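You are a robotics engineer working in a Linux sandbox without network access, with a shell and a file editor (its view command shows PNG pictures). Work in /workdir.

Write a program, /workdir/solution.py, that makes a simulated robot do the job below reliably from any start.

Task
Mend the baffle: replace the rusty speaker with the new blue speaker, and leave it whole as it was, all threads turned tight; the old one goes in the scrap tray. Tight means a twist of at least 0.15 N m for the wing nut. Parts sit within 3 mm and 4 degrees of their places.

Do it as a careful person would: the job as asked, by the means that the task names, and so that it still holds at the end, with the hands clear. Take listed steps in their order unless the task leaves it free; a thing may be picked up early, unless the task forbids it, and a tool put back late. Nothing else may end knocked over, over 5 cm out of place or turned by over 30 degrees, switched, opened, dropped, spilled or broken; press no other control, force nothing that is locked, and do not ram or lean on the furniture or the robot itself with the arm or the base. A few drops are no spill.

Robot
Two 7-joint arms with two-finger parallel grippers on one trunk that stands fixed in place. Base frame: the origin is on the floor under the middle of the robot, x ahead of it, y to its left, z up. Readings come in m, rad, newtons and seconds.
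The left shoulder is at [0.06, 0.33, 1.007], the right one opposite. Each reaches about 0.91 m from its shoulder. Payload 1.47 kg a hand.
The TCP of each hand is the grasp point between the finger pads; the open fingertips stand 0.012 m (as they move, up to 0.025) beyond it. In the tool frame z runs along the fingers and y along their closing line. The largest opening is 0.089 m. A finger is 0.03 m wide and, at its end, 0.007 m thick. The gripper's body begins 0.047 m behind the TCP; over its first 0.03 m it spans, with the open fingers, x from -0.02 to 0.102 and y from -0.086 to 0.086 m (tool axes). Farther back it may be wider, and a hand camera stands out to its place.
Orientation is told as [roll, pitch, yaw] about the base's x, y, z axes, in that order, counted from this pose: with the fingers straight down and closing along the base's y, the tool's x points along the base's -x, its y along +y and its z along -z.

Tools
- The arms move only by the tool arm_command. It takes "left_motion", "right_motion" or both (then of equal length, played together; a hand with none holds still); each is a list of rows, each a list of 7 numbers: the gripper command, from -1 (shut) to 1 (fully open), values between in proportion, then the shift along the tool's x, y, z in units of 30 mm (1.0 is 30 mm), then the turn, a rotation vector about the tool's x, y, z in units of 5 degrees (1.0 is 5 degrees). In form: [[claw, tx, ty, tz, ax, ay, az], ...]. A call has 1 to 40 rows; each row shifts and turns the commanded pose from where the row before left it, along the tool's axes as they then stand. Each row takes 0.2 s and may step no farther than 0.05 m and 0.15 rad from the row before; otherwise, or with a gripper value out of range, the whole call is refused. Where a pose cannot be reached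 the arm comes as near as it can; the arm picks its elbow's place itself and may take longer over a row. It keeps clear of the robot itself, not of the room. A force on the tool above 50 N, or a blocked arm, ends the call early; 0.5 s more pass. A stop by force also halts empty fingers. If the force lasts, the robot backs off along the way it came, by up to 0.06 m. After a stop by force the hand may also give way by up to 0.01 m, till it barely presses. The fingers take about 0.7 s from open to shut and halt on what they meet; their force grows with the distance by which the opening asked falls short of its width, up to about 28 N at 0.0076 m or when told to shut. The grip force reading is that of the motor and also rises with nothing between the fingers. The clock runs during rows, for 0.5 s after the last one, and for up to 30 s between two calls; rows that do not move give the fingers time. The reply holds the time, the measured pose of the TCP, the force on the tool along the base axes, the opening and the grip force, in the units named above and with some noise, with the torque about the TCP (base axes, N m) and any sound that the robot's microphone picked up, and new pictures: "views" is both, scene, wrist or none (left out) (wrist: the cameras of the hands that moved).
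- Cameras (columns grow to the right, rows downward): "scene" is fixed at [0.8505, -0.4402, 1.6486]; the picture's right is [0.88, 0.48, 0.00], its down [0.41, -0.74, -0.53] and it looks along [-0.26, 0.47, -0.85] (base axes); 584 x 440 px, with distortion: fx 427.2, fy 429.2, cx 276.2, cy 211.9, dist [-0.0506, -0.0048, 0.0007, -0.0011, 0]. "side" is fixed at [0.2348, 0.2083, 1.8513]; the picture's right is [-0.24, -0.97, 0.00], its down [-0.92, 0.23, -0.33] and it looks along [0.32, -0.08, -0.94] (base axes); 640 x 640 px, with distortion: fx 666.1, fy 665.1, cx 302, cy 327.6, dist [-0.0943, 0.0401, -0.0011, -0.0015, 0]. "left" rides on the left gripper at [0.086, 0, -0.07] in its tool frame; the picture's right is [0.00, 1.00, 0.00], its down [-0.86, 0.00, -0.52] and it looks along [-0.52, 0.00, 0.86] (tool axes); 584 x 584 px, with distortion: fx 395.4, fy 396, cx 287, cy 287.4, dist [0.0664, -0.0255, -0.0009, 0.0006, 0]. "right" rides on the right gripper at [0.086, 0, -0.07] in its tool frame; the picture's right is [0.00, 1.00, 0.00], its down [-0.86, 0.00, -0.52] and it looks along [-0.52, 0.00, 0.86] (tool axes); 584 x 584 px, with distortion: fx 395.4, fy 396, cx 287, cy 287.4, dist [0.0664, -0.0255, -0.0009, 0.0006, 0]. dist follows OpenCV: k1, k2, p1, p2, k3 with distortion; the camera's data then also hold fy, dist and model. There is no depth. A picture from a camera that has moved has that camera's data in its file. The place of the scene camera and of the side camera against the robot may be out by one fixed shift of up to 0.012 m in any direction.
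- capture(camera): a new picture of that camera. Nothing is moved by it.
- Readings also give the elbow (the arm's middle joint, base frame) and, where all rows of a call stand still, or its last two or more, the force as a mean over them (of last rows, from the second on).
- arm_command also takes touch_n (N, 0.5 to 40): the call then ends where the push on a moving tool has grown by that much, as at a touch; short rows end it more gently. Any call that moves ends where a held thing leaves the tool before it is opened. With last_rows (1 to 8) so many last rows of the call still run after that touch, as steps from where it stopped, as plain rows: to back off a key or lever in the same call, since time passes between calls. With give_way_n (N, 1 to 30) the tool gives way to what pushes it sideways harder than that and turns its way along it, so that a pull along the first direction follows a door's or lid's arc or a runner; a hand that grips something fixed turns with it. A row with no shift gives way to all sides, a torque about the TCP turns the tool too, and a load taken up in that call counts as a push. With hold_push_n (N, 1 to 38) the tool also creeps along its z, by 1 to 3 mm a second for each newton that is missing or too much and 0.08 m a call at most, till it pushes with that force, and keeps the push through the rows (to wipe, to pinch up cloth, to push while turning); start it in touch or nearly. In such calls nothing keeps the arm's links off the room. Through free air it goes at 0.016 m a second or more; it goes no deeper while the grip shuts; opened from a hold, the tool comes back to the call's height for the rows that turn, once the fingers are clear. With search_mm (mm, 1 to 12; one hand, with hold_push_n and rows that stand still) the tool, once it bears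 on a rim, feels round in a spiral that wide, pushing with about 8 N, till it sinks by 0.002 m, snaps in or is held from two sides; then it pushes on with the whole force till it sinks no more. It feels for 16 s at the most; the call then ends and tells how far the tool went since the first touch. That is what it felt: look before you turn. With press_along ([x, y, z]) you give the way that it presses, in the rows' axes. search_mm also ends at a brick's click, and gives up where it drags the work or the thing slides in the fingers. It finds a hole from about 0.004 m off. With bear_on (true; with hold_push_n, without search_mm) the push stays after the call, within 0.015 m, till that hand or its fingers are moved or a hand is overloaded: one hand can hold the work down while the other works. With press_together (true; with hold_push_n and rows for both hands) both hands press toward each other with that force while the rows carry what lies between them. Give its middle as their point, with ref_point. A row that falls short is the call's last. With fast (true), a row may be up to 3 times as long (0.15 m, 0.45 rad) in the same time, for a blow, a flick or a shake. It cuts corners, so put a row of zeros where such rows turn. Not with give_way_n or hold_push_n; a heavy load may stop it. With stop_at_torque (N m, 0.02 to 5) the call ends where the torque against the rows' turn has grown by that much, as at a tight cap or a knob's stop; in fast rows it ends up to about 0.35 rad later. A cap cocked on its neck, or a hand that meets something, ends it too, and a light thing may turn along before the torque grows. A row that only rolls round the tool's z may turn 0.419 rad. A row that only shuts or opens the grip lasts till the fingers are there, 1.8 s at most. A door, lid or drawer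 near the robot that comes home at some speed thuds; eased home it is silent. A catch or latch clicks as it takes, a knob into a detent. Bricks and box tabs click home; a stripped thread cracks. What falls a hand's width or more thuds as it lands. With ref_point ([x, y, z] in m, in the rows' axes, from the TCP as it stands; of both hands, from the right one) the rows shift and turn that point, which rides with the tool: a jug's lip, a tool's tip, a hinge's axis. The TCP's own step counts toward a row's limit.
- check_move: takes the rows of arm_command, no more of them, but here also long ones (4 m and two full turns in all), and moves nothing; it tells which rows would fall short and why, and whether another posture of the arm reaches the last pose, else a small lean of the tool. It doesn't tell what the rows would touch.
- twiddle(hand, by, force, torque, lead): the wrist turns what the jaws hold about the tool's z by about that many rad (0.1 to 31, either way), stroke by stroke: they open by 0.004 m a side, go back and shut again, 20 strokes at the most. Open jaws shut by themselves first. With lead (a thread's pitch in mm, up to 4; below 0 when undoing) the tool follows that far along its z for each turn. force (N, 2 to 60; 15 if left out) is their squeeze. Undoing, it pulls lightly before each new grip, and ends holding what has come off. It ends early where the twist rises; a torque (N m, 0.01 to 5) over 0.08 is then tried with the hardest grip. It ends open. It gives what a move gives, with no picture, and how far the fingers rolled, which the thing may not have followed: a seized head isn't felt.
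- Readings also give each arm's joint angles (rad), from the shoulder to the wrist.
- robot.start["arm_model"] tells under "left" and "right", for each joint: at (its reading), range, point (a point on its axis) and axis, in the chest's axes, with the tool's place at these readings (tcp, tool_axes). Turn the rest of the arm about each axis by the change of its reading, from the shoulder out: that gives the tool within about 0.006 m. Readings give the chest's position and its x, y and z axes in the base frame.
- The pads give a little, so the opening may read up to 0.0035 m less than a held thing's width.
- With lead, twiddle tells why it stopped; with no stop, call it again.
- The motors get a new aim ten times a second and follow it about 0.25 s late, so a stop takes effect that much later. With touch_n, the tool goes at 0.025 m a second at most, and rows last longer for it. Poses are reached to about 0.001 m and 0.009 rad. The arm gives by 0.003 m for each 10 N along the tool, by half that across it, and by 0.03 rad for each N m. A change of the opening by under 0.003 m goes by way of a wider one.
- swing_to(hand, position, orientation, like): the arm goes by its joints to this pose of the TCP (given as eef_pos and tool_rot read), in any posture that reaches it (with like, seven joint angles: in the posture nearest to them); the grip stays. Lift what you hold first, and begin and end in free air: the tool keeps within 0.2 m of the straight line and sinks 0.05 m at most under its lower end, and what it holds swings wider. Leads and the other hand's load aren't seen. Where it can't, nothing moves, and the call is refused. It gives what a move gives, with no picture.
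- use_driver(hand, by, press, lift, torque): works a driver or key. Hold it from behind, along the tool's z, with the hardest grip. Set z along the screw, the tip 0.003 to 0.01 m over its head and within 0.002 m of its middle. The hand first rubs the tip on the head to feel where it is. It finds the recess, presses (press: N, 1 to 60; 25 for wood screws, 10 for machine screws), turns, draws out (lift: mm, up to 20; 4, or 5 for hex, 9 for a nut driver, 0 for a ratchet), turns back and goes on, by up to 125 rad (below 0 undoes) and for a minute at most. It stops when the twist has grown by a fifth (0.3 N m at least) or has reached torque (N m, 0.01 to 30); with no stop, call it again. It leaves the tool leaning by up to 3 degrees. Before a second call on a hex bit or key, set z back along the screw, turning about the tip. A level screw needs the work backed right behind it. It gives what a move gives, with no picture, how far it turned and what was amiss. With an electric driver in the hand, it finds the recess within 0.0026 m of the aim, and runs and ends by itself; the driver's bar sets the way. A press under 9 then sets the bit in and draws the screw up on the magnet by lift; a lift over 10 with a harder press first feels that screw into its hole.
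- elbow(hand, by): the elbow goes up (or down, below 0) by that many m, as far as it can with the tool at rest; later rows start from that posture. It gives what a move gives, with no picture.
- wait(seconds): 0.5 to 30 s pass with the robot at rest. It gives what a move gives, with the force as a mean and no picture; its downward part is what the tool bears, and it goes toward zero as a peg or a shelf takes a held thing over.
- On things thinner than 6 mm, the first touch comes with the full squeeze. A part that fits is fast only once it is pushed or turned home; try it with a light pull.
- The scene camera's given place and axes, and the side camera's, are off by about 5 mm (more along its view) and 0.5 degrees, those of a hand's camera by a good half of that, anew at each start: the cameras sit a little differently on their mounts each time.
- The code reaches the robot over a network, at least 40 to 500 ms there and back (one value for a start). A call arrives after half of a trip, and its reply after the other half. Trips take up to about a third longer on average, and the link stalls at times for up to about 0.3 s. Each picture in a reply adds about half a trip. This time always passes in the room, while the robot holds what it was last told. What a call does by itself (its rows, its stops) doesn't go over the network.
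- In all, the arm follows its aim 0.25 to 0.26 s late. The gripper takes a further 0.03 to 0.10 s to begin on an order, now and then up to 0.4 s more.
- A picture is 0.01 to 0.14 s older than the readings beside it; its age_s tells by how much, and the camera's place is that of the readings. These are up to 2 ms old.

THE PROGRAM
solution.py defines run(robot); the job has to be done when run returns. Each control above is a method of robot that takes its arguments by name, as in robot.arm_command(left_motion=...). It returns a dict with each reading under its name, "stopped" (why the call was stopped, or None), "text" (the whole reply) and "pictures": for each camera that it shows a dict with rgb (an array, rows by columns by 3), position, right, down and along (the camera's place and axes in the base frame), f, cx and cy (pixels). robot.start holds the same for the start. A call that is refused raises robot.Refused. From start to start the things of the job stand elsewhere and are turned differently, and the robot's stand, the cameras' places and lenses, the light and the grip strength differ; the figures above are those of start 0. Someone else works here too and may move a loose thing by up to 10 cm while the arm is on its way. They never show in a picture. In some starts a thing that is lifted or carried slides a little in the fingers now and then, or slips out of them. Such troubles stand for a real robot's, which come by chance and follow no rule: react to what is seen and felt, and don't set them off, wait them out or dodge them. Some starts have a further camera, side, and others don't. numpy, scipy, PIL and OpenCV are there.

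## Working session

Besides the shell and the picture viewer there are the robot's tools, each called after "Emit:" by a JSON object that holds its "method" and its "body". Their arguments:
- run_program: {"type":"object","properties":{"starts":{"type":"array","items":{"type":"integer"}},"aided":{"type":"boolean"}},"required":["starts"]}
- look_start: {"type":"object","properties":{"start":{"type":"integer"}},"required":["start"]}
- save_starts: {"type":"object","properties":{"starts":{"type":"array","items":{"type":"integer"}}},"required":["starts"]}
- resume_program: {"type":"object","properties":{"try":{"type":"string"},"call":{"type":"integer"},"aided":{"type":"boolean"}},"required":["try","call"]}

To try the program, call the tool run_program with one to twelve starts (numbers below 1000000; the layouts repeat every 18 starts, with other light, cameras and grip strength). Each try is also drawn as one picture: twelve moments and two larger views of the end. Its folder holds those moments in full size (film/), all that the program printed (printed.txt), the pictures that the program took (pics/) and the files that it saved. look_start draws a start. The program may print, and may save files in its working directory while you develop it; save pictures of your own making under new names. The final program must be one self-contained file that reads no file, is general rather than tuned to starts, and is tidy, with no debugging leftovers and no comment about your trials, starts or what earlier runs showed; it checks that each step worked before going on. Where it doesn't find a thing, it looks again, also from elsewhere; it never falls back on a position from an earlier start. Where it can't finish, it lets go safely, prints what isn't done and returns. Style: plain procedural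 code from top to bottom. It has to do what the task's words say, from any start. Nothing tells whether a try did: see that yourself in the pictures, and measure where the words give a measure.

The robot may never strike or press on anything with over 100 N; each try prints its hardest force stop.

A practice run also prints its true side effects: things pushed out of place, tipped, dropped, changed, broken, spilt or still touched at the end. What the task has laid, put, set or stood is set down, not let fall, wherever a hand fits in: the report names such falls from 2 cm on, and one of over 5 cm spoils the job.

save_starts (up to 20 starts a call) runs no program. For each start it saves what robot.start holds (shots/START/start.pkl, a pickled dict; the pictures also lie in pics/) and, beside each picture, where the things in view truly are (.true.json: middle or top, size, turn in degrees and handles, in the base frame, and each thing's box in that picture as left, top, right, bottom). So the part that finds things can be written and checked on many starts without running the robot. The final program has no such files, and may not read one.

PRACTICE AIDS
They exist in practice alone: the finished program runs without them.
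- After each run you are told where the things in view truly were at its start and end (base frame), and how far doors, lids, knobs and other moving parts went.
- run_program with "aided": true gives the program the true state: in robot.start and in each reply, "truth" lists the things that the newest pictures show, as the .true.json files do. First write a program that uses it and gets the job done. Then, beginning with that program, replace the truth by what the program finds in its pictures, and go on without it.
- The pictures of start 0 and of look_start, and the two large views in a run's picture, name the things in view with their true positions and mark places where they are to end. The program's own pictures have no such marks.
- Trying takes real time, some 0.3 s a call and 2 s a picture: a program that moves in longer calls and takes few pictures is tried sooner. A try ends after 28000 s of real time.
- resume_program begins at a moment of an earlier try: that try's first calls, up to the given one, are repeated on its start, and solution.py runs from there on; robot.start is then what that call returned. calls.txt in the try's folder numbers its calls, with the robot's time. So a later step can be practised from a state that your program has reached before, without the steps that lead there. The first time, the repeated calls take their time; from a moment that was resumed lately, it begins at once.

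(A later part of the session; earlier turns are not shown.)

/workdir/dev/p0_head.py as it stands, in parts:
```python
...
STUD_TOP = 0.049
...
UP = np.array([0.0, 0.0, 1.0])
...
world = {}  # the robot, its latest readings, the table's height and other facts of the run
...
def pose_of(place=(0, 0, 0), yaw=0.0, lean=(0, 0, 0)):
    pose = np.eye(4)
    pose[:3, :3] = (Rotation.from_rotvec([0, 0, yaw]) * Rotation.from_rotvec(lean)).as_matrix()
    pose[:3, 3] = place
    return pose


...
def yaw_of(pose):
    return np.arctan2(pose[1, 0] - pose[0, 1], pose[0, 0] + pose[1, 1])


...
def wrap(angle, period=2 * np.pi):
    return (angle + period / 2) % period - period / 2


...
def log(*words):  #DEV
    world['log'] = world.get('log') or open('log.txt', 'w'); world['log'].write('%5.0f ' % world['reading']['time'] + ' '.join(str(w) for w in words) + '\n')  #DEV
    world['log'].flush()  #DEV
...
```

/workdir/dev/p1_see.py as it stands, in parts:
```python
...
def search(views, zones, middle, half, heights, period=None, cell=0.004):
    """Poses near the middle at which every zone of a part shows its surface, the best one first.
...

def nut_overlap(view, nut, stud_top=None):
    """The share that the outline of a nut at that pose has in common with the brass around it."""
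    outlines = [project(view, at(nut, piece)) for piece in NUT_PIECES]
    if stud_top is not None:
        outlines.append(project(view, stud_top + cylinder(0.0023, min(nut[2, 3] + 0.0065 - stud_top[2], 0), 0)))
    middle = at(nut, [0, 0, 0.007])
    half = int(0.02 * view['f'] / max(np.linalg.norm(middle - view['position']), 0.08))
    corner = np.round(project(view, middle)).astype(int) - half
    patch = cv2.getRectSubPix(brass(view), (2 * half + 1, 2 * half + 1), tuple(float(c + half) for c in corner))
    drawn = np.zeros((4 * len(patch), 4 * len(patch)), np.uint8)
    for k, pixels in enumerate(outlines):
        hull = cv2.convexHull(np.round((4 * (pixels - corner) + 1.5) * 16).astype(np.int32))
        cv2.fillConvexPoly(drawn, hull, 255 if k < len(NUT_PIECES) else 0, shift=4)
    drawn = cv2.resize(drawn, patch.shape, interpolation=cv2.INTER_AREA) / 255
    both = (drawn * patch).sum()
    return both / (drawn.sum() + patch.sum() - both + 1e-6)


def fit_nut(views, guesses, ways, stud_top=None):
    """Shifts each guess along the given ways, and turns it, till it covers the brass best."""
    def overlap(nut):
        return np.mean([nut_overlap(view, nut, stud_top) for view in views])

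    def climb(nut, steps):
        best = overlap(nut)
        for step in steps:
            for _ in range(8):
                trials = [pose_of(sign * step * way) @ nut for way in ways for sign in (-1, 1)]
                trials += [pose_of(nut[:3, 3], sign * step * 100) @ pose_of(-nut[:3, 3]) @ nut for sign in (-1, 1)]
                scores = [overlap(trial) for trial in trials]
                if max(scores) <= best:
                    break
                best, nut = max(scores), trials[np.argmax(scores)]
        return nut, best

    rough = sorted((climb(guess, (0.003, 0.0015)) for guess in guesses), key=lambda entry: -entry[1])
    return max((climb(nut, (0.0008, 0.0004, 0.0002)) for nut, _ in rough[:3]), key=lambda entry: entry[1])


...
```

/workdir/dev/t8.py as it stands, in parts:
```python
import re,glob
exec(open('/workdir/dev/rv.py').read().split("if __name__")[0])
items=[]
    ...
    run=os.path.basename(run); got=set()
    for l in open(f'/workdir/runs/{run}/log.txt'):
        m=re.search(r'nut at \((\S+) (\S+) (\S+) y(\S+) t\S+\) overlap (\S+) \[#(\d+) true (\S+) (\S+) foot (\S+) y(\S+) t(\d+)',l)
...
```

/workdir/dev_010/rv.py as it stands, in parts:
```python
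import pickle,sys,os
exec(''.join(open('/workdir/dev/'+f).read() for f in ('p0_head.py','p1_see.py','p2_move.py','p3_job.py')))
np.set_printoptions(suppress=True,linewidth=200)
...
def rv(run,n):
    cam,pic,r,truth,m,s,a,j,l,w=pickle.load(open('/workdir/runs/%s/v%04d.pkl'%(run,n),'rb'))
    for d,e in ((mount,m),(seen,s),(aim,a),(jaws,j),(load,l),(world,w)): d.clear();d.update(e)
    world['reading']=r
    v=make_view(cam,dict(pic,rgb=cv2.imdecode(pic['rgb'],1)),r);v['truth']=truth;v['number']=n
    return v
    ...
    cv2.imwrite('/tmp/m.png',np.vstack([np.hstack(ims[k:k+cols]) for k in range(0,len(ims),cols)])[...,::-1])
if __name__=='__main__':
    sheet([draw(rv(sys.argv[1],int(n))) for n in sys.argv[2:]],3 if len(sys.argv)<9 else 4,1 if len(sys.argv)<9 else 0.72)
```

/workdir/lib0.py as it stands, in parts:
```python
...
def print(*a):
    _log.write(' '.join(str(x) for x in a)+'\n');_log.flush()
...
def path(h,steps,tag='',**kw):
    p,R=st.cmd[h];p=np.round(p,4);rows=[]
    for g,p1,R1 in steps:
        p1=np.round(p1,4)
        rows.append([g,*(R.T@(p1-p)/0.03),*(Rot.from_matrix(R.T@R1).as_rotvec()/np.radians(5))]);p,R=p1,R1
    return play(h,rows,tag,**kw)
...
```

View /tmp/m.png

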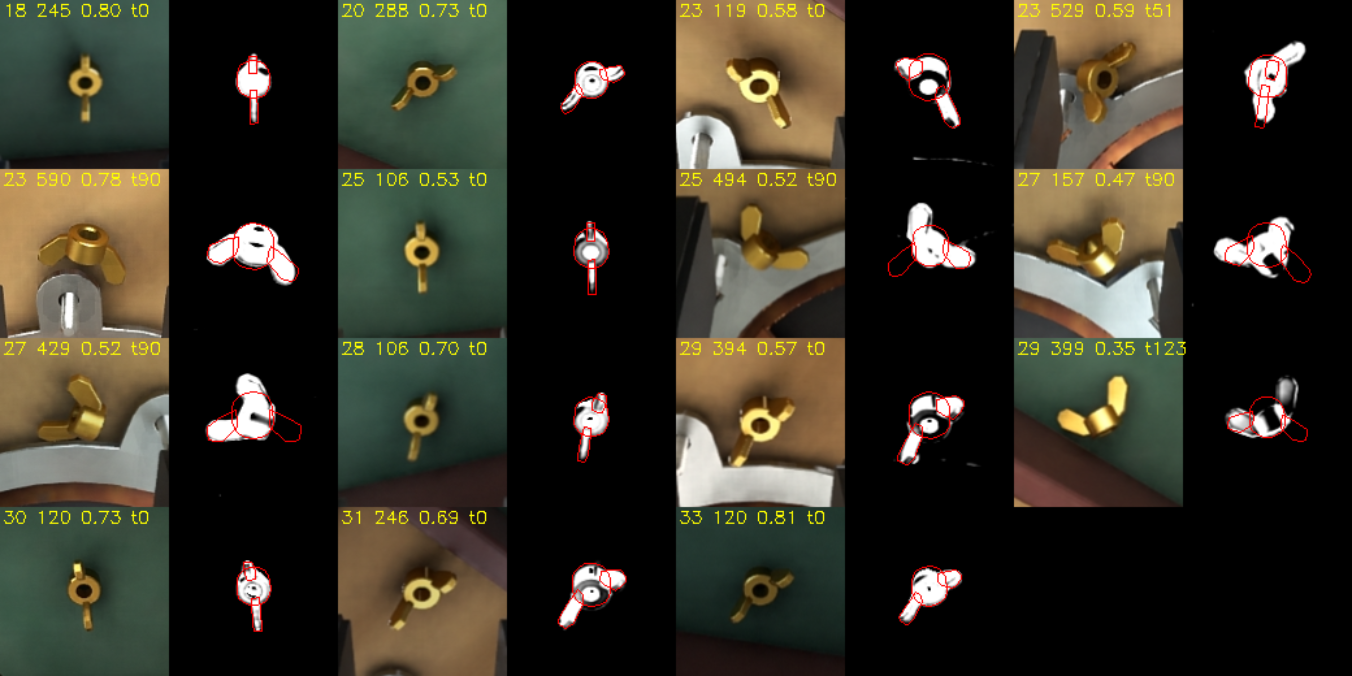

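```bash
cd /workdir/runs; for r in 009* 010* 012* 013*; do echo -n "$r at: "; grep "nut at.*true.*t0\]" $r/log.txt | grep -o "overlap [0-9.]*" | cut -c9- | sort | head -3 | tr '\n' ' '; echo -n " on: "; grep "nut on.*true.*foot 7\(7[4-9]\|8\)" $r/log.txt | grep -o "overlap [0-9.]*" | cut -c9- | sort | head -3 | tr '\n' ' '; echo -n " empty: ";  grep "nut on" $r/log.txt | grep -v true | grep -o "overlap [0-9.]*" | cut -c9- | sort | tail -1; echo; done | grep .
```

```text
009_start0 at: 0.84 0.84 0.84  on: 0.61 0.68 0.68  empty: 0.00
009_start1 at: 0.81 0.81 0.81  on: 0.68 0.69 0.71  empty: 0.00
009_start10 at: 0.84 0.85 0.85  on: 0.69 0.69 0.73  empty: 0.00
009_start3 at: 0.79 0.82 0.83  on: 0.70 0.70 0.70  empty: 0.01
010_start11 at: 0.81 0.81 0.82  on: 0.49 0.57 0.58  empty: 0.00
010_start12 at: 0.79 0.80 0.80  on: 0.48 0.53 0.54  empty: 0.00
010_start13 at: 0.79 0.81 0.81  on: 0.47 0.51 0.58  empty: 0.00
010_start14 at: 0.86 0.86 0.87  on: 0.54 0.58 0.60  empty: 0.00
010_start15 at: 0.86 0.86 0.87  on: 0.54 0.58 0.65  empty: 0.00
010_start2 at: 0.82 0.83 0.84  on: 0.53 0.55 0.66  empty: 0.00
010_start4 at: 0.85 0.86 0.86  on: 0.61 0.64 0.69  empty: 0.00
010_start5 at: 0.75 0.82 0.83  on: 0.56 0.63 0.69  empty: 0.00
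010_start6 at: 0.80 0.80 0.81  on: 0.57 0.59 0.63  empty: 0.00
010_start7 at: 0.85 0.85 0.85  on: 0.56 0.58 0.63  empty: 0.00
010_start8 at: 0.84 0.85 0.87  on: 0.71 0.71 0.72  empty: 
010_start9 at: 0.79 0.81 0.83  on: 0.44 0.45 0.56  empty: 0.00
012_start36 at: 0.86 0.87 0.87  on: 0.54 0.57 0.59  empty: 0.00
012_start37 at: 0.77 0.78 0.81  on: 0.52 0.57 0.61  empty: 0.00
012_start39 at: 0.80 0.80 0.81  on: 0.43 0.44 0.47  empty: 0.00
012_start41 at: 0.83 0.83 0.86  on: 0.54 0.58 0.60  empty: 0.00
012_start42 at: 0.77 0.77 0.77  on: 0.43 0.47 0.50  empty: 0.00
012_start44 at: 0.81 0.81 0.83  on: 0.52 0.56 0.61  empty: 0.00
012_start46 at: 0.80 0.80 0.81  on: 0.43 0.47 0.52  empty: 0.00
012_start47 at: 0.81 0.81 0.82  on: 0.51 0.56 0.56  empty: 0.00
012_start50 at: 0.84 0.85 0.86  on: 0.50 0.51 0.54  empty: 0.00
012_start51 at: 0.80 0.81 0.82  on: 0.52 0.53 0.53  empty: 0.00
012_start52 at: 0.80 0.81 0.84  on: 0.50 0.51 0.55  empty: 0.00
012_start53 at: 0.77 0.78 0.79  on: 0.53 0.54 0.55  empty: 0.00
013_start18 at: 0.80 0.82 0.83  on: 0.67 0.69 0.70  empty: 0.00
013_start20 at: 0.73 0.79 0.81  on: 0.71 0.74 0.75  empty: 0.00
013_start22 at: 0.75 0.75 0.82  on: 0.54 0.60 0.63  empty: 0.00
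013_start23 at: 0.56 0.57 0.57  on: 0.66 0.72 0.74  empty: 
013_start25 at: 0.37 0.44 0.46  on: 0.70 0.70 0.71  empty: 0.00
013_start27 at: 0.82 0.83 0.83  on: 0.69 0.69 0.73  empty: 0.00
013_start28 at: 0.68 0.68 0.68  on: 0.65 0.67 0.69  empty: 0.00
013_start29 at: 0.57 0.57 0.57  on: 0.67 0.72 0.72  empty: 0.00
013_start30 at: 0.73 0.75 0.76  on: 0.69 0.74 0.76  empty: 0.00
013_start31 at: 0.69 0.83 0.84  on: 0.70 0.71 0.74  empty: 0.00
013_start32 at: 0.85 0.87 0.88  on: 0.73 0.75 0.75  empty: 0.00
013_start33 at: 0.79 0.80 0.80  on: 0.75 0.76 0.78  empty: 0.00
```

```bash
cd /workdir/dev; cat > t9.py <<'EOF'
import re,glob,random
src=''.join(open('/workdir/dev/'+f).read() for f in ('p0_head.py','p1_see.py','p2_move.py','p3_job.py'))
exec(open('/workdir/dev/rv.py').read().split("if __name__")[0])
W=float(sys.argv[1])
exec(src[src.index('def nut_overlap'):src.index('def fit_nut')].replace("both / (drawn.sum() + patch.sum() - both + 1e-6)","both / (patch.sum() + W * (drawn.sum() - both) + 1e-6)"))
random.seed(1)
A,B=[],[]
for run in sorted(glob.glob('/workdir/runs/01[23]*')):
    run=os.path.basename(run); got=set()
    for l in open(f'/workdir/runs/{run}/log.txt'):
        m=re.search(r'nut (at|on) .*?\((\S+) (\S+) (\S+) y(\S+) t\S+\) overlap (\S+) \[#(\d+) true (\S+) (\S+) foot (\S+) y(\S+) t(\d+)',l)
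        if m:
            x,y,z,yaw,ov,n,tx,ty,tf,tyaw,tt=map(float,m.groups()[1:])
            key=(round(tx/3),round(ty/3),tt)
            if m.group(1)=='at' and ((tt>5 or ov<0.74 or z<750) and key not in got or random.random()<0.12):
                got.add(key); A.append((run,int(n),x,y,z,ov,tx,ty,tyaw,tt))
            if m.group(1)=='on' and (random.random()<0.08 or ov<0.48): B.append((run,int(n),x,y,z,yaw,ov,tf,tyaw))
for run,n,x,y,z,ov,tx,ty,tyaw,tt in A:
    v=rv(run,n); p=np.array([x,y,z])/1000
    nut,o=fit_nut([v],[pose_of(p,a) for a in np.arange(6)*np.pi/6],np.eye(3)[:2])
    if tt>5 or ov<0.74 or o<0.82: print(run,n,'t',tt,'old %.2f new %.2f'%(ov,o),(nut[:2,3]*1000-[x,y]).round(1),np.degrees(wrap(yaw_of(nut)-np.radians(tyaw),np.pi)).round())
E=[]
for run,n,x,y,z,yaw,ov,tf,tyaw in B:
    v=rv(run,n); stud=np.array([x/1000,y/1000,world['table']+STUD_TOP])
    nut,o=fit_nut([v],[pose_of(stud-UP*0.011,a) for a in np.arange(6)*np.pi/6],[UP],stud)
    E.append((z-tf,nut[2,3]*1000-tf,np.degrees(wrap(np.radians(yaw-tyaw),np.pi)),np.degrees(wrap(yaw_of(nut)-np.radians(tyaw),np.pi)),ov,o))
E=np.array(E);print(len(E),'mean',E.mean(0).round(2),'sd',E.std(0).round(2),'min',E.min(0).round(2),'max',E.max(0).round(2))
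EOF
python t9.py 0.4 & python t9.py 0.25 > /tmp/o2; wait; echo; cat /tmp/o2
```

```text
013_start20 288 t 0.0 old 0.73 new 0.87 [ 0.  -0.2] 1.0
013_start23 119 t 0.0 old 0.58 new 0.76 [0. 0.] -1.0
013_start23 267 t 0.0 old 0.59 new 0.77 [0. 0.] -1.0
013_start23 283 t 0.0 old 0.57 new 0.76 [ 0.  -0.4] 0.0
013_start23 410 t 0.0 old 0.71 new 0.84 [-0.2  0. ] 0.0
013_start23 463 t 0.0 old 0.72 new 0.83 [0. 0.] 1.0
013_start23 529 t 51.0 old 0.59 new 0.63 [ 0.2 -0. ] 41.0
013_start23 537 t 51.0 old 0.59 new 0.66 [ 0.  -0.2] 40.0
013_start23 590 t 90.0 old 0.78 new 0.83 [ 0.  -0.2] -6.0
013_start23 659 t 90.0 old 0.78 new 0.83 [0.2 0. ] -6.0
013_start25 106 t 0.0 old 0.53 new 0.74 [-0.2 -0.2] -1.0
013_start25 316 t 0.0 old 0.53 new 0.73 [0. 0.] -0.0
013_start25 494 t 90.0 old 0.52 new 0.60 [0. 0.] 50.0
013_start25 666 t 90.0 old 0.50 new 0.59 [ 0.  -0.8] 29.0
013_start27 157 t 90.0 old 0.47 new 0.58 [-0.4  0.4] -52.0
013_start27 202 t 90.0 old 0.50 new 0.62 [ 0.  -0.2] -63.0
013_start27 366 t 90.0 old 0.52 new 0.64 [0.  0.2] -62.0
013_start27 429 t 90.0 old 0.52 new 0.63 [0. 0.] -62.0
013_start28 106 t 0.0 old 0.70 new 0.84 [ 0.  -0.2] 0.0
013_start29 394 t 0.0 old 0.57 new 0.75 [0.2 0. ] -0.0
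013_start29 399 t 123.0 old 0.35 new 0.49 [0. 0.] -43.0
013_start29 528 t 123.0 old 0.36 new 0.49 [0. 0.] -43.0
013_start29 657 t 123.0 old 0.35 new 0.49 [0.2 0. ] -43.0
013_start30 120 t 0.0 old 0.73 new 0.86 [ 0. -0.] -1.0
013_start31 246 t 0.0 old 0.69 new 0.84 [0.2 0. ] -1.0
84 mean [ 7.39  7.61 -5.86 -4.06  0.41  0.52] sd [11.7  11.98 32.67 31.26  0.29  0.34] min [ -6.1  -6.7 -90.  -90.    0.    0. ] max [33.5  33.9  57.   57.    0.77  0.88]

013_start20 288 t 0.0 old 0.73 new 0.91 [ 0.  -0.2] 1.0
013_start23 119 t 0.0 old 0.58 new 0.83 [0. 0.] -1.0
013_start23 267 t 0.0 old 0.59 new 0.83 [ 0.  -0.2] 0.0
013_start23 283 t 0.0 old 0.57 new 0.83 [ 0.  -0.4] 0.0
013_start23 410 t 0.0 old 0.71 new 0.88 [-0.2  0.2] 0.0
013_start23 463 t 0.0 old 0.72 new 0.86 [0. 0.] 1.0
013_start23 529 t 51.0 old 0.59 new 0.64 [ 0.4 -0. ] 44.0
013_start23 537 t 51.0 old 0.59 new 0.67 [ 0.  -0.2] 40.0
013_start23 590 t 90.0 old 0.78 new 0.84 [ 0.  -0.2] -6.0
013_start23 659 t 90.0 old 0.78 new 0.84 [0.2 0. ] -6.0
013_start25 106 t 0.0 old 0.53 new 0.82 [ 0.  -0.2] 0.0
013_start25 316 t 0.0 old 0.53 new 0.81 [0. 0.] 0.0
013_start25 494 t 90.0 old 0.52 new 0.63 [0. 0.] 50.0
013_start25 666 t 90.0 old 0.50 new 0.62 [ 0.  -0.8] 29.0
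013_start27 157 t 90.0 old 0.47 new 0.62 [-0.4  0.4] -52.0
013_start27 202 t 90.0 old 0.50 new 0.66 [ 0.  -0.2] -63.0
013_start27 366 t 90.0 old 0.52 new 0.67 [0.  0.2] -62.0
013_start27 429 t 90.0 old 0.52 new 0.67 [0. 0.] -62.0
013_start28 106 t 0.0 old 0.70 new 0.89 [ 0.  -0.2] -1.0
013_start29 394 t 0.0 old 0.57 new 0.81 [0.2 0. ] -0.0
013_start29 399 t 123.0 old 0.35 new 0.55 [0. 0.] -43.0
013_start29 528 t 123.0 old 0.36 new 0.54 [0. 0.] -43.0
013_start29 657 t 123.0 old 0.35 new 0.54 [0.2 0. ] -43.0
013_start30 120 t 0.0 old 0.73 new 0.90 [ 0. -0.] -1.0
013_start31 246 t 0.0 old 0.69 new 0.88 [0.2 0. ] -1.0
84 mean [ 7.39  7.71 -5.86 -3.25  0.41  0.56] sd [11.7  12.1  32.67 30.41  0.29  0.36] min [ -6.1  -6.7 -90.  -90.    0.    0. ] max [33.5  33.7  57.   57.    0.77  0.91]
```

```bash
cd /workdir/dev; sed -i "s/if m.group(1)=='on' and (random.random()<0.08 or ov<0.48)/if m.group(1)=='on' and ov>0.3 and (random.random()<0.2 or ov<0.48)/; s/^for run,n,x,y,z,ov,tx,ty,tyaw,tt in A:/for run,n,x,y,z,ov,tx,ty,tyaw,tt in []:/" t9.py; python t9.py 0.25; cd ../runs; for s in 18 20 22 23 25 27 28 29 30 31 32 33; do echo == $s; grep -A400 "DROPPED \(ring\|rusty\|blue\)" 013_start$s/log.txt | awk '/DROPPED/{n=$3; if(n!="wing"){print; w=1; c=0}} w&&$2=="fit"&&$3==n{c++; a=$0; sub(/.*agree /,"",a); if(a+0>0.6){print "   tries",c,$0; w=0}}' | sed 's/from ([^)]*)//' | cut -c1-160; done
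```

```text
85 mean [ 0.1   0.2  -0.93 -0.91  0.67  0.86] sd [5.13 5.09 7.69 7.65 0.11 0.07] min [ -1.8   -1.6  -65.8  -68.1    0.32   0.47] max [33.2  32.9   4.2   4.38  0.78  0.92]
== 18
  780 DROPPED ring (600.8 362.2 873.6 y3.5 t0.7)
   tries 3   786   fit ring (595.7 355.2 770.6 y4.0 t13.7) agree 0.99  [#350 true 597 358 foot 745 y-86.0 t14]
  875 DROPPED rusty speaker (621.4 162.1 799.9 y-15.6 t0.2)
   tries 3   887   fit rusty speaker (621.1 182.6 767.7 y0.0 t4.1) agree 0.93  [#406 true 622 185 foot 761 y-104.0 t4]
  960 DROPPED blue speaker (625.2 248.2 799.9 y-1.3 t0.0)
   tries 2   971   fit blue speaker (613.4 226.2 772.9 y-9.0 t14.9) agree 1.00  [#457 true 616 216 foot 746 y-94.0 t15]
 1032 DROPPED ring (545.1 669.5 874.0 y34.0 t0.1)
   tries 3  1045   fit ring (541.1 668.1 739.4 y34.1 t0.5) agree 0.96  [#500 true 542 668 foot 740 y-56.0 t0]
== 20
  799 DROPPED ring (601.2 471.6 873.7 y23.8 t0.7)
   tries 3   805   fit ring (580.2 446.9 761.9 y21.6 t15.1) agree 0.98  [#339 true 578 446 foot 737 y-68.0 t15]
  907 DROPPED rusty speaker (623.4 -29.6 799.7 y-15.7 t0.3)
   tries 4   918   fit rusty speaker (627.2 -11.3 762.7 y0.0 t16.3) agree 0.90  [#395 true 625 0 foot 731 y-108.0 t16]
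  992 DROPPED blue speaker (659.9 491.1 799.9 y58.3 t0.1)
   tries 3  1005   fit blue speaker (661.1 499.4 740.3 y0.0 t0.1) agree 1.00  [#446 true 661 499 foot 740 y-31.0 t0]
 1088 DROPPED ring (630.3 720.2 873.2 y34.4 t1.0)
   tries 3  1103   fit ring (620.6 729.0 739.6 y35.8 t0.3) agree 1.00  [#497 true 621 729 foot 740 y-54.0 t0]
== 22
 1070 DROPPED ring (560.8 460.3 874.3 y19.9 t0.3)
   tries 8  1076   fit ring (568.2 432.8 779.6 y19.6 t25.7) agree 0.97  [#498 true 564 433 foot 735 y-72.0 t26]
 1174 DROPPED rusty speaker (616.1 -33.7 799.5 y-6.0 t0.2)
   tries 2  1184   fit rusty speaker (615.6 -49.5 766.4 y-9.0 t19.5) agree 0.93  [#561 true 618 -63 foot 734 y-96.0 t20]
 1252 DROPPED blue speaker (613.3 123.8 799.8 y5.9 t0.0)
   tries 3  1262   fit blue speaker (621.4 106.4 770.2 y0.0 t8.5) agree 0.65  [#610 true 622 103 foot 746 y-82.0 t13]
== 23
 1244 DROPPED ring (558.2 92.9 873.0 y6.3 t1.1)
   tries 3  1249   fit ring (547.1 73.4 790.4 y6.9 t12.7) agree 0.99  [#712 true 547 75 foot 767 y-83.0 t13]
 1348 DROPPED rusty speaker (529.6 -272.2 799.9 y-27.2 t0.0)
   tries 3  1356   fit rusty speaker (531.2 -272.0 759.3 y0.0 t11.0) agree 0.99  [#775 true 530 -280 foot 739 y-117.0 t11]
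 1418 DROPPED blue speaker (562.6 313.5 800.2 y98.2 t0.2)
   tries 3  1429   fit blue speaker (564.0 328.6 740.0 y0.0 t0.1) agree 1.00  [#827 true 564 328 foot 740 y13.0 t0]
 1546 DROPPED ring (551.7 174.4 874.5 y10.1 t0.3)
   tries 5  1555   fit ring (549.2 193.3 767.1 y12.3 t18.1) agree 0.97  [#900 true 550 196 foot 737 y-77.0 t18]
== 25
 1590 DROPPED ring (454.6 397.5 874.7 y7.6 t0.2)
   tries 3  1596   fit ring (454.6 381.0 758.8 y5.6 t12.3) agree 1.00  [#818 true 455 384 foot 739 y-85.0 t12]
 1686 DROPPED rusty speaker (527.3 67.2 799.9 y-24.5 t0.2)
   tries 1  1704   fit rusty speaker (531.4 156.3 768.1 y-17.1 t2.5) agree 0.96  [#877 true 533 157 foot 763 y-118.0 t3]
 1773 DROPPED blue speaker (580.5 339.9 799.7 y-72.1 t0.0)
   tries 3  1784   fit blue speaker (580.4 350.9 759.3 y0.0 t13.5) agree 1.00  [#925 true 583 361 foot 732 y-168.0 t13]
 1857 DROPPED ring (470.3 554.3 873.1 y32.5 t1.4)
   tries 3  1869   fit ring (462.8 568.2 739.5 y35.0 t0.2) agree 1.00  [#975 true 463 569 foot 740 y-55.0 t0]
== 27
 1192 DROPPED ring (608.6 249.5 872.8 y4.2 t0.7)
   tries 3  1197   fit ring (611.9 287.0 774.1 y-4.7 t13.6) agree 0.99  [#685 true 613 291 foot 754 y-95.0 t13]
 1284 DROPPED rusty speaker (659.5 -75.3 800.0 y-20.0 t0.0)
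   tries 2  1292   fit rusty speaker (659.8 -88.8 760.1 y-22.7 t11.4) agree 0.99  [#745 true 660 -96 foot 740 y-108.0 t11]
 1352 DROPPED blue speaker (696.4 403.2 800.2 y-95.7 t0.1)
   tries 3  1362   fit blue speaker (700.7 419.5 740.5 y0.0 t0.1) agree 1.00  [#794 true 701 420 foot 740 y168.0 t0]
 1428 DROPPED ring (572.3 440.1 873.1 y16.1 t1.1)
   tries 3  1437   fit ring (564.7 447.2 738.9 y16.9 t0.1) agree 1.00  [#845 true 566 448 foot 740 y-73.0 t0]
== 28
  851 DROPPED ring (509.2 184.5 873.2 y-2.1 t1.2)
   tries 3   856   fit ring (512.9 158.9 787.2 y2.6 t1.9) agree 0.97  [#442 true 513 159 foot 785 y-88.0 t1]
  940 DROPPED rusty speaker (524.1 0.8 799.6 y-16.6 t0.2)
   tries 2   950   fit rusty speaker (519.4 -21.1 766.1 y-19.1 t18.4) agree 0.95  [#498 true 518 -33 foot 739 y-97.0 t18]
 1011 DROPPED blue speaker (512.1 142.9 799.9 y-5.9 t0.0)
   tries 2  1020   fit blue speaker (511.1 159.9 769.2 y-5.9 t4.9) agree 1.00  [#546 true 511 157 foot 761 y-90.0 t5]
 1081 DROPPED ring (487.0 388.3 873.8 y17.2 t0.6)
   tries 3  1091   fit ring (479.9 403.3 739.2 y19.0 t0.3) agree 1.00  [#593 true 480 404 foot 740 y-71.0 t0]
== 29
 1598 DROPPED ring (499.9 499.9 783.2 y22.9 t0.1)
   tries 1  1607   fit ring (494.5 498.3 739.3 y23.2 t0.1) agree 1.00  [#706 true 495 498 foot 740 y-67.0 t0]
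 1661 DROPPED rusty speaker (605.3 -255.1 799.7 y-24.3 t0.0)
   tries 3  1673   fit rusty speaker (603.3 -244.4 757.1 y0.0 t9.3) agree 0.98  [#738 true 605 -251 foot 738 y-113.0 t9]
 1754 DROPPED blue speaker (595.1 164.1 799.7 y70.7 t0.0)
   tries 3  1767   fit blue speaker (619.6 191.2 778.6 y0.0 t14.1) agree 0.92  [#787 true 619 201 foot 755 y-5.0 t14]
 1867 DROPPED ring (584.7 71.6 821.1 y5.3 t0.1)
   tries 2  1880   fit ring (583.8 71.9 774.8 y5.2 t2.5) agree 1.00  [#840 true 584 71 foot 771 y-85.0 t3]
== 30
  817 DROPPED ring (584.5 96.6 872.7 y17.5 t0.8)
   tries 3   824   fit ring (584.1 79.1 770.8 y17.3 t0.1) agree 0.99  [#362 true 585 80 foot 772 y-73.0 t0]
  929 DROPPED rusty speaker (588.0 60.8 799.5 y15.6 t0.2)
   tries 3   941   fit rusty speaker (585.2 79.0 764.6 y0.0 t0.1) agree 1.00  [#425 true 585 79 foot 764 y-73.0 t0]
 1011 DROPPED blue speaker (689.4 358.2 776.5 y-79.0 t0.0)
   tries 2  1023   fit blue speaker (689.2 357.7 740.2 y-79.0 t0.1) agree 1.00  [#474 true 689 358 foot 740 y-168.0 t0]
 1090 DROPPED ring (549.9 507.3 851.8 y17.4 t0.1)
   tries 3  1104   fit ring (546.0 506.5 739.1 y17.7 t0.2) agree 1.00  [#519 true 547 507 foot 740 y-72.0 t0]
== 31
  748 DROPPED ring (532.3 232.7 872.5 y8.2 t1.2)
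   tries 3   753   fit ring (532.6 241.5 777.3 y18.5 t17.0) agree 0.99  [#367 true 533 245 foot 747 y-71.0 t17]
  834 DROPPED rusty speaker (544.1 49.4 799.8 y-2.5 t0.0)
   tries 4   850   fit rusty speaker (501.8 83.5 774.1 y0.0 t15.8) agree 0.97  [#426 true 508 93 foot 743 y-87.0 t16]
  912 DROPPED blue speaker (500.5 371.2 800.2 y62.1 t0.1)
   tries 3   922   fit blue speaker (498.9 388.1 740.7 y0.0 t0.1) agree 1.00  [#476 true 498 389 foot 740 y-23.0 t0]
  992 DROPPED ring (531.7 214.0 874.2 y7.0 t0.2)
   tries 5  1001   fit ring (526.7 269.2 768.1 y18.3 t17.8) agree 0.98  [#527 true 527 272 foot 736 y-71.0 t18]
== 32
  801 DROPPED ring (568.1 228.7 841.7 y-5.9 t0.1)
   tries 3   807   fit ring (567.6 228.3 770.9 y-6.3 t0.4) agree 0.99  [#344 true 568 229 foot 772 y-96.0 t0]
  971 DROPPED rusty speaker (569.1 160.6 799.3 y-12.2 t0.3)
   tries 1   991   fit rusty speaker (550.1 231.8 768.2 y-6.3 t5.4) agree 0.99  [#440 true 554 232 foot 760 y-100.0 t6]
 1061 DROPPED blue speaker (564.1 444.1 799.3 y-18.8 t0.2)
   tries 3  1073   fit blue speaker (562.2 458.7 740.3 y0.0 t0.0) agree 1.00  [#488 true 562 460 foot 740 y-112.0 t0]
 1146 DROPPED ring (495.2 701.2 874.8 y40.2 t0.2)
   tries 3  1160   fit ring (492.2 698.3 739.5 y39.9 t0.5) agree 0.95  [#536 true 492 699 foot 740 y-50.0 t0]
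== 33
  952 DROPPED ring (648.6 386.2 873.5 y2.2 t0.5)
   tries 3   958   fit ring (618.2 377.7 760.9 y8.2 t14.5) agree 0.86  [#476 true 618 380 foot 738 y-82.0 t15]
 1058 DROPPED rusty speaker (729.7 -122.3 799.9 y-39.4 t0.1)
   tries 3  1068   fit rusty speaker (731.7 -119.6 769.5 y0.0 t0.1) agree 0.99  [#539 true 731 -120 foot 770 y-130.0 t0]
 1140 DROPPED blue speaker (678.8 222.5 799.7 y-36.9 t0.1)
   tries 4  1150   fit blue speaker (705.4 288.7 766.3 y0.0 t19.1) agree 0.92  [#591 true 709 301 foot 733 y-126.0 t19]
 1226 DROPPED ring (644.1 142.3 840.9 y-17.8 t0.2)
   tries 2  1237   fit ring (641.8 143.8 788.1 y-17.6 t0.1) agree 1.00  [#645 true 642 143 foot 789 y-108.0 t0]
```

```bash
cd /workdir/runs; grep -A75 "DROPPED ring (568" 013_start32/log.txt | cut -c1-215 | grep -v "agree 0.[0-4]" | tail -62
```

```text
  818 free place (495.0 699.9 740.0 y40.1 t0.0) 0.015014539106578923
  824     . 353 l 15 (481.7 236.1 882.9 y83.7 t0.3) miss [-1.2 -1.5 -2.1] F [0.7, 0.0, -0.3] T [0.03, 0.0, 0.01] op 21.5 gf 0 j7 1.69
  826     . 354 l 7 (483.6 238.6 860.3 y83.7 t0.2) miss [0.7 1.  1.3] F [-0.4, -1.3, 0.0] T [-0.02, -0.03, -0.02] op 21.5 gf 0 j7 1.68
  827   fit ring (568.4 228.1 772.0 y-6.3 t0.0) agree 0.79 from (567.9 228.3 772.0 y-6.3 t0.0) [#356 true 568 229 foot 772 y-96.0 t0]
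  831     . 357 l 13 (483.4 238.8 804.2 y83.7 t0.2) miss [-0.1  1.3  0.2] F [-1.0, 0.2, -0.4] T [-0.04, -0.03, 0.04] op 21.5 gf 0 j7 1.68
  833     . 358 l 1 (483.2 238.7 804.2 y83.7 t0.2) miss [-0.2  0.8  0.1] F [-2.0, 0.7, 1.9] T [0.22, 0.07, 0.1] op 2.8 gf 26 j7 1.68
  836     . 359 l 14 (483.4 239.1 827.3 y83.8 t0.2) miss [ 0.   0.9 -1.8] F [0.1, -0.5, 0.3] T [0.01, 0.01, -0.02] op 0.1 gf 23 j7 1.68 stopped in row 14 (left hand): the held thing left the tool; the commanded pose
  836 SETBACK the ring is not in the fingers
  838     . 360 l 1 (483.4 238.9 826.9 y83.8 t0.2) miss [ 0.  -0.2 -0.4] F [0.2, -0.1, -1.0] T [0.0, 0.01, 0.04] op 17.8 gf 0 j7 1.68
  839     . 361 l 5 (483.8 238.5 886.5 y83.8 t0.2) miss [ 0.4 -0.5  1.5] F [0.5, -0.4, 0.2] T [0.03, 0.0, 0.01] op 17.8 gf 0 j7 1.67
  839 ===== remove_ring ()
  842     . 362 l 7 (599.1 221.1 995.5 y-11.1 t0.2) miss [ 1.1 -1.7  0.6] F [0.5, 0.6, 0.0] T [0.0, 0.02, 0.02] op 88.9 gf 0 j7 0.03
  843   fit ring (567.9 228.4 771.1 y-6.2 t0.3) agree 0.99 from (568.6 228.7 794.9 y-6.2 t0.1) [#364 true 568 229 foot 772 y-96.0 t0]
  848     . 365 l 9 (592.8 526.8 936.9 y20.3 t0.2) miss [ 1.3 -0.5 -3.1] F [-0.4, 0.2, 0.3] T [-0.04, -0.01, 0.03] op 88.9 gf 0 j7 -0.03
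  849   fit blue speaker (563.5 516.9 740.3 y0.0 t0.1) agree 1.00 from (563.4 516.8 740.0 y0.0 t0.0) [#367 true 563 518 foot 740 y-113.0 t0]
  852     . 368 l 7 (555.1 737.8 1041.9 y39.2 t0.2) miss [-1.4  2.   1.9] F [0.1, -1.0, 1.2] T [0.04, -0.01, -0.02] op 88.9 gf 0 j7 -0.07
  854 free place (495.0 699.9 740.0 y40.1 t0.0) 0.01498199497053156
  860     . 373 l 15 (484.6 236.7 885.3 y83.7 t0.1) miss [ 1.4 -0.9  0.3] F [-0.3, -0.2, 0.1] T [-0.01, 0.0, 0.01] op 22.3 gf 0 j7 1.67
  862     . 374 l 7 (481.8 237.7 858.1 y83.7 t0.2) miss [-1.4  0.1 -0.9] F [0.4, 0.6, 0.4] T [-0.01, -0.01, -0.01] op 22.3 gf 0 j7 1.68
  863   fit ring (568.4 228.1 772.0 y-6.2 t0.0) agree 0.79 from (568.2 228.4 772.0 y-6.2 t0.0) [#376 true 568 229 foot 772 y-96.0 t0]
  867     . 377 l 12 (483.4 237.3 803.9 y83.7 t0.4) miss [ 0.  -0.  -0.1] F [-0.7, -0.4, 2.5] T [-0.02, -0.16, -0.01] op 22.3 gf 0 j7 1.69
  869     . 378 l 1 (483.1 237.4 802.4 y83.7 t0.3) miss [-0.3  0.1 -1.6] F [-1.7, 0.2, 0.0] T [-0.01, 0.05, 0.04] op 2.6 gf 25 j7 1.71
  872     . 379 l 14 (483.6 237.6 827.4 y83.7 t0.4) miss [ 0.3  0.3 -1. ] F [-0.7, -0.2, -1.5] T [0.04, 0.17, 0.0] op 3.2 gf 25 j7 1.70
  874     . 380 l 8 (484.5 236.4 894.8 y83.7 t0.4) miss [  1.1  -1.  -11.3] F [0.3, -0.2, 0.6] T [0.0, 0.0, -0.02] op 0.0 gf 20 j7 1.68 stopped in row 8 (left hand): the held thing left the tool; the commanded pose 
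  874 SETBACK the ring is not in the fingers
  876     . 381 l 1 (483.9 236.6 893.5 y83.7 t0.3) miss [-0.6  0.2 -1.3] F [0.2, -0.3, -0.2] T [0.03, 0.0, 0.01] op 17.9 gf 0 j7 1.68
  876 ===== remove_ring ()
  878     . 382 l 7 (596.3 221.0 1064.7 y-11.4 t0.4) miss [-3.  -0.1 -0. ] F [0.9, -0.2, 0.2] T [0.02, 0.02, -0.02] op 88.7 gf 0 j7 0.02
  880   fit ring (567.2 228.7 771.0 y-6.2 t0.4) agree 0.99 from (561.9 231.1 756.0 y-5.0 t0.0) [#384 true 567 229 foot 772 y-96.0 t0]
  884     . 385 l 10 (591.5 528.5 939.2 y20.3 t0.1) miss [ 0.1  1.2 -0.8] F [-0.7, -0.2, 0.6] T [-0.04, 0.02, 0.0] op 88.7 gf 0 j7 -0.03
  886   fit blue speaker (563.6 517.0 740.2 y0.0 t0.1) agree 1.00 from (563.3 516.8 740.0 y0.0 t0.0) [#387 true 563 518 foot 740 y-113.0 t0]
  889     . 388 l 7 (557.9 737.2 1038.5 y39.2 t0.1) miss [ 1.2  1.2 -1.5] F [-1.4, -0.8, 0.3] T [0.02, 0.0, -0.02] op 88.7 gf 0 j7 -0.07
  890 free place (495.0 699.9 740.0 y40.1 t0.0) 0.015246520384044743
  896     . 393 l 15 (483.3 236.8 883.5 y83.8 t0.2) miss [ 0.9 -1.1 -1.5] F [0.2, 1.3, -0.8] T [0.0, 0.03, 0.04] op 21.3 gf 0 j7 1.68
  898     . 394 l 7 (481.6 237.8 858.6 y83.8 t0.1) miss [-0.8 -0.1 -0.4] F [-0.5, 0.2, 0.5] T [-0.01, 0.04, 0.0] op 21.3 gf 0 j7 1.68
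  900   fit ring (567.6 228.5 772.0 y-6.2 t0.0) agree 0.82 from (567.4 228.6 772.0 y-6.2 t0.0) [#396 true 567 229 foot 772 y-96.0 t0]
  904     . 397 l 12 (481.1 236.9 805.4 y83.8 t0.1) miss [-1.5 -0.8  1.4] F [-0.4, 0.3, 0.0] T [-0.01, -0.02, -0.01] op 21.3 gf 0 j7 1.70
  905     . 398 l 1 (481.4 236.9 805.6 y83.8 t0.0) miss [-0.7 -0.5  1.1] F [1.0, -0.1, 0.7] T [0.13, -0.04, -0.01] op 3.0 gf 25 j7 1.70
  909     . 399 l 14 (483.9 237.7 829.6 y83.8 t0.2) miss [ 2.1  0.4 -0.3] F [5.1, -2.6, -4.4] T [0.02, 0.17, -0.04] op 4.1 gf 26 j7 1.69
  911     . 400 l 8 (481.6 238.6 908.1 y83.8 t0.3) miss [-1.   1.2  0.3] F [0.3, -0.8, -2.1] T [-0.02, 0.18, 0.01] op 3.2 gf 25 j7 1.67
  912   fit ring (566.2 230.1 871.4 y-6.3 t2.1) agree 1.00 from (567.7 230.2 874.7 y-6.2 t0.2) [#402 true 566 231 foot 869 y-96.0 t2]
  912   hold changed by [-1.4 -0.2 -3.3] [-0.1  2.1 -0.1]
  919     . 403 l 24 (427.4 644.4 907.2 y130.1 t2.2) miss [-2.   0.9 -1.5] F [0.0, -0.6, -1.3] T [-0.12, 0.13, 0.01] op 3.2 gf 26 j7 1.53
  920   fit ring (493.3 700.8 873.3 y40.0 t0.3) agree 1.00 from (493.3 700.6 873.8 y40.0 t0.1) [#405 true 492 701 foot 873 y-50.0 t1]
  920   hold changed by [ 0.   0.1 -0.5] [-0.2 -0.1 -0. ]
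  928     . 406 l 33 (429.4 645.2 782.9 y130.1 t2.2) miss [-0.2  1.9  0.6] F [-0.2, -0.6, -1.6] T [-0.11, 0.13, 0.04] op 3.2 gf 26 j7 1.43
  931     . 407 l 13 (429.8 644.9 774.0 y130.1 t2.2) miss [0.3 0.9 5.5] F [-0.2, -0.7, -2.0] T [-0.1, 0.15, 0.0] op 3.2 gf 25 j7 1.42 stopped in row 9 (left hand): the force on the tool changed by as much as was ask
  932     . 408 l 1 (430.0 645.1 774.1 y130.1 t2.2) miss [0.2 0.2 0.1] F [0.4, 0.0, 0.7] T [0.01, -0.01, 0.0] op 22.1 gf 0 j7 1.42
  932 ===== remove_ring ()
  935     . 409 l 8 (429.7 643.8 884.7 y130.1 t2.2) miss [-0.2 -1.2 -0.3] F [0.8, 0.0, 0.0] T [0.02, 0.0, 0.0] op 22.1 gf 0 j7 1.52
  937     . 410 l 7 (517.7 720.2 939.7 y40.7 t0.1) miss [-0.6 -0.6 -0.3] F [0.3, -0.3, 0.4] T [0.02, 0.03, 0.0] op 88.7 gf 0 j7 -0.05
  938   fit ring (494.8 700.7 739.4 y40.1 t0.2) agree 0.96 from (495.5 701.4 740.0 y40.0 t0.3) [#412 true 495 702 foot 740 y-50.0 t0]
  938 ===== scrap_old_speaker ()
  946     . 413 l 22 (591.2 -105.8 940.5 y-39.3 t3.6) miss [1.3 1.8 0.9] F [0.4, 0.0, 1.3] T [0.0, 0.0, 0.0] op 88.7 gf 0 j7 0.12
  947   fit tray (580.8 -95.3 740.0 y20.6 t0.0) agree 0.62 from (576.0 -96.1 740.0 y20.0 t0.0) [#415 true 581 -95 foot 740 y-69.0 t0]
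  951     . 416 l 10 (597.9 226.5 963.4 y-11.1 t0.2) miss [ 0.7  3.1 -0.6] F [0.1, -0.9, -0.2] T [0.01, 0.01, 0.02] op 88.7 gf 0 j7 0.04
  952   fit rusty speaker (567.5 228.8 765.1 y-6.4 t0.6) agree 1.00 from (567.8 229.3 764.0 y-6.4 t0.0) [#418 true 566 230 foot 764 y-96.0 t0]
  954     . 419 l 3 (565.5 227.4 896.2 y-11.1 t0.1) miss [-0.7 -1.6  2.2] F [0.3, 0.4, 0.3] T [0.04, -0.01, 0.01] op 88.7 gf 0 j7 0.06
  956   fit rusty speaker (566.3 229.0 764.0 y-6.4 t0.0) agree 0.85 from (566.2 229.0 764.0 y-6.4 t0.0) [#421 true 566 230 foot 764 y-96.0 t0]
  960     . 422 l 13 (566.9 229.4 838.6 y-11.1 t0.1) miss [ 0.6  0.4 -0.4] F [0.4, 0.0, -0.1] T [0.04, -0.04, 0.02] op 88.7 gf 0 j7 0.07
  962     . 423 l 1 (567.1 229.5 838.8 y-11.3 t0.2) miss [ 0.6  0.3 -0.1] F [-0.1, 1.0, -0.3] T [-0.15, -0.07, 0.01] op 51.7 gf 28 j7 0.07
  965     . 424 l 14 (567.8 229.2 863.2 y-11.3 t0.2) miss [ 1.1 -0.1 -0.6] F [0.4, 0.0, -5.4] T [0.0, 0.0, 0.01] op 51.7 gf 28 j7 0.07
```

```bash
cd /workdir; ls; ls dev; wc -l dev/p*.py; cat build.py; cat dev/ed.py
```

```text
body.py
build.py
dev
dev_009
dev_010
lib0.py
lint.py
mont.py
pics
runs
shots
solution.py
start0
summ.py
cal.py
col.py
data.py
ed.py
free.png
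nz.py
p0_head.py
p1_see.py
p2_move.py
p3_job.py
rect.py
rv.py
see.py
t1.py
t2.py
t3.py
t4.py
t5.py
t6.py
t7.py
t8.py
t9.py
x_stress.py
x_torque.py
  118 dev/p0_head.py
  335 dev/p1_see.py
  335 dev/p2_move.py
  536 dev/p3_job.py
 1324 total
import sys
s=''.join(open('/workdir/dev/'+f).read() for f in ('p0_head.py','p1_see.py','p2_move.py','p3_job.py'))
if 'final' in sys.argv:
    import re
    s=''.join(l for l in s.splitlines(True) if '#DEV' not in l)
    s=re.sub(r'\n{4,}','\n\n\n',s)
for a in sys.argv[1:]:
    if a.endswith('.py'): s+='\n'+open(a).read()
compile(s,'solution.py','exec')
open('/workdir/solution.py','w').write(s);print(len(s.splitlines()),'lines')
def sub(f,a,b,n=1):
    s=open(f).read(); assert s.count(a)>=1,(f,a)
    assert n==0 or s.count(a)==n,(f,a,s.count(a))
    open(f,'w').write(s.replace(a,b))
def cut(f,a,b,new):
    s=open(f).read(); i=s.index(a); j=s.index(b,i+1)
    open(f,'w').write(s[:i]+new+s[j:])
H,S,M,J=['/workdir/dev/'+f for f in ('p0_head.py','p1_see.py','p2_move.py','p3_job.py')]
```

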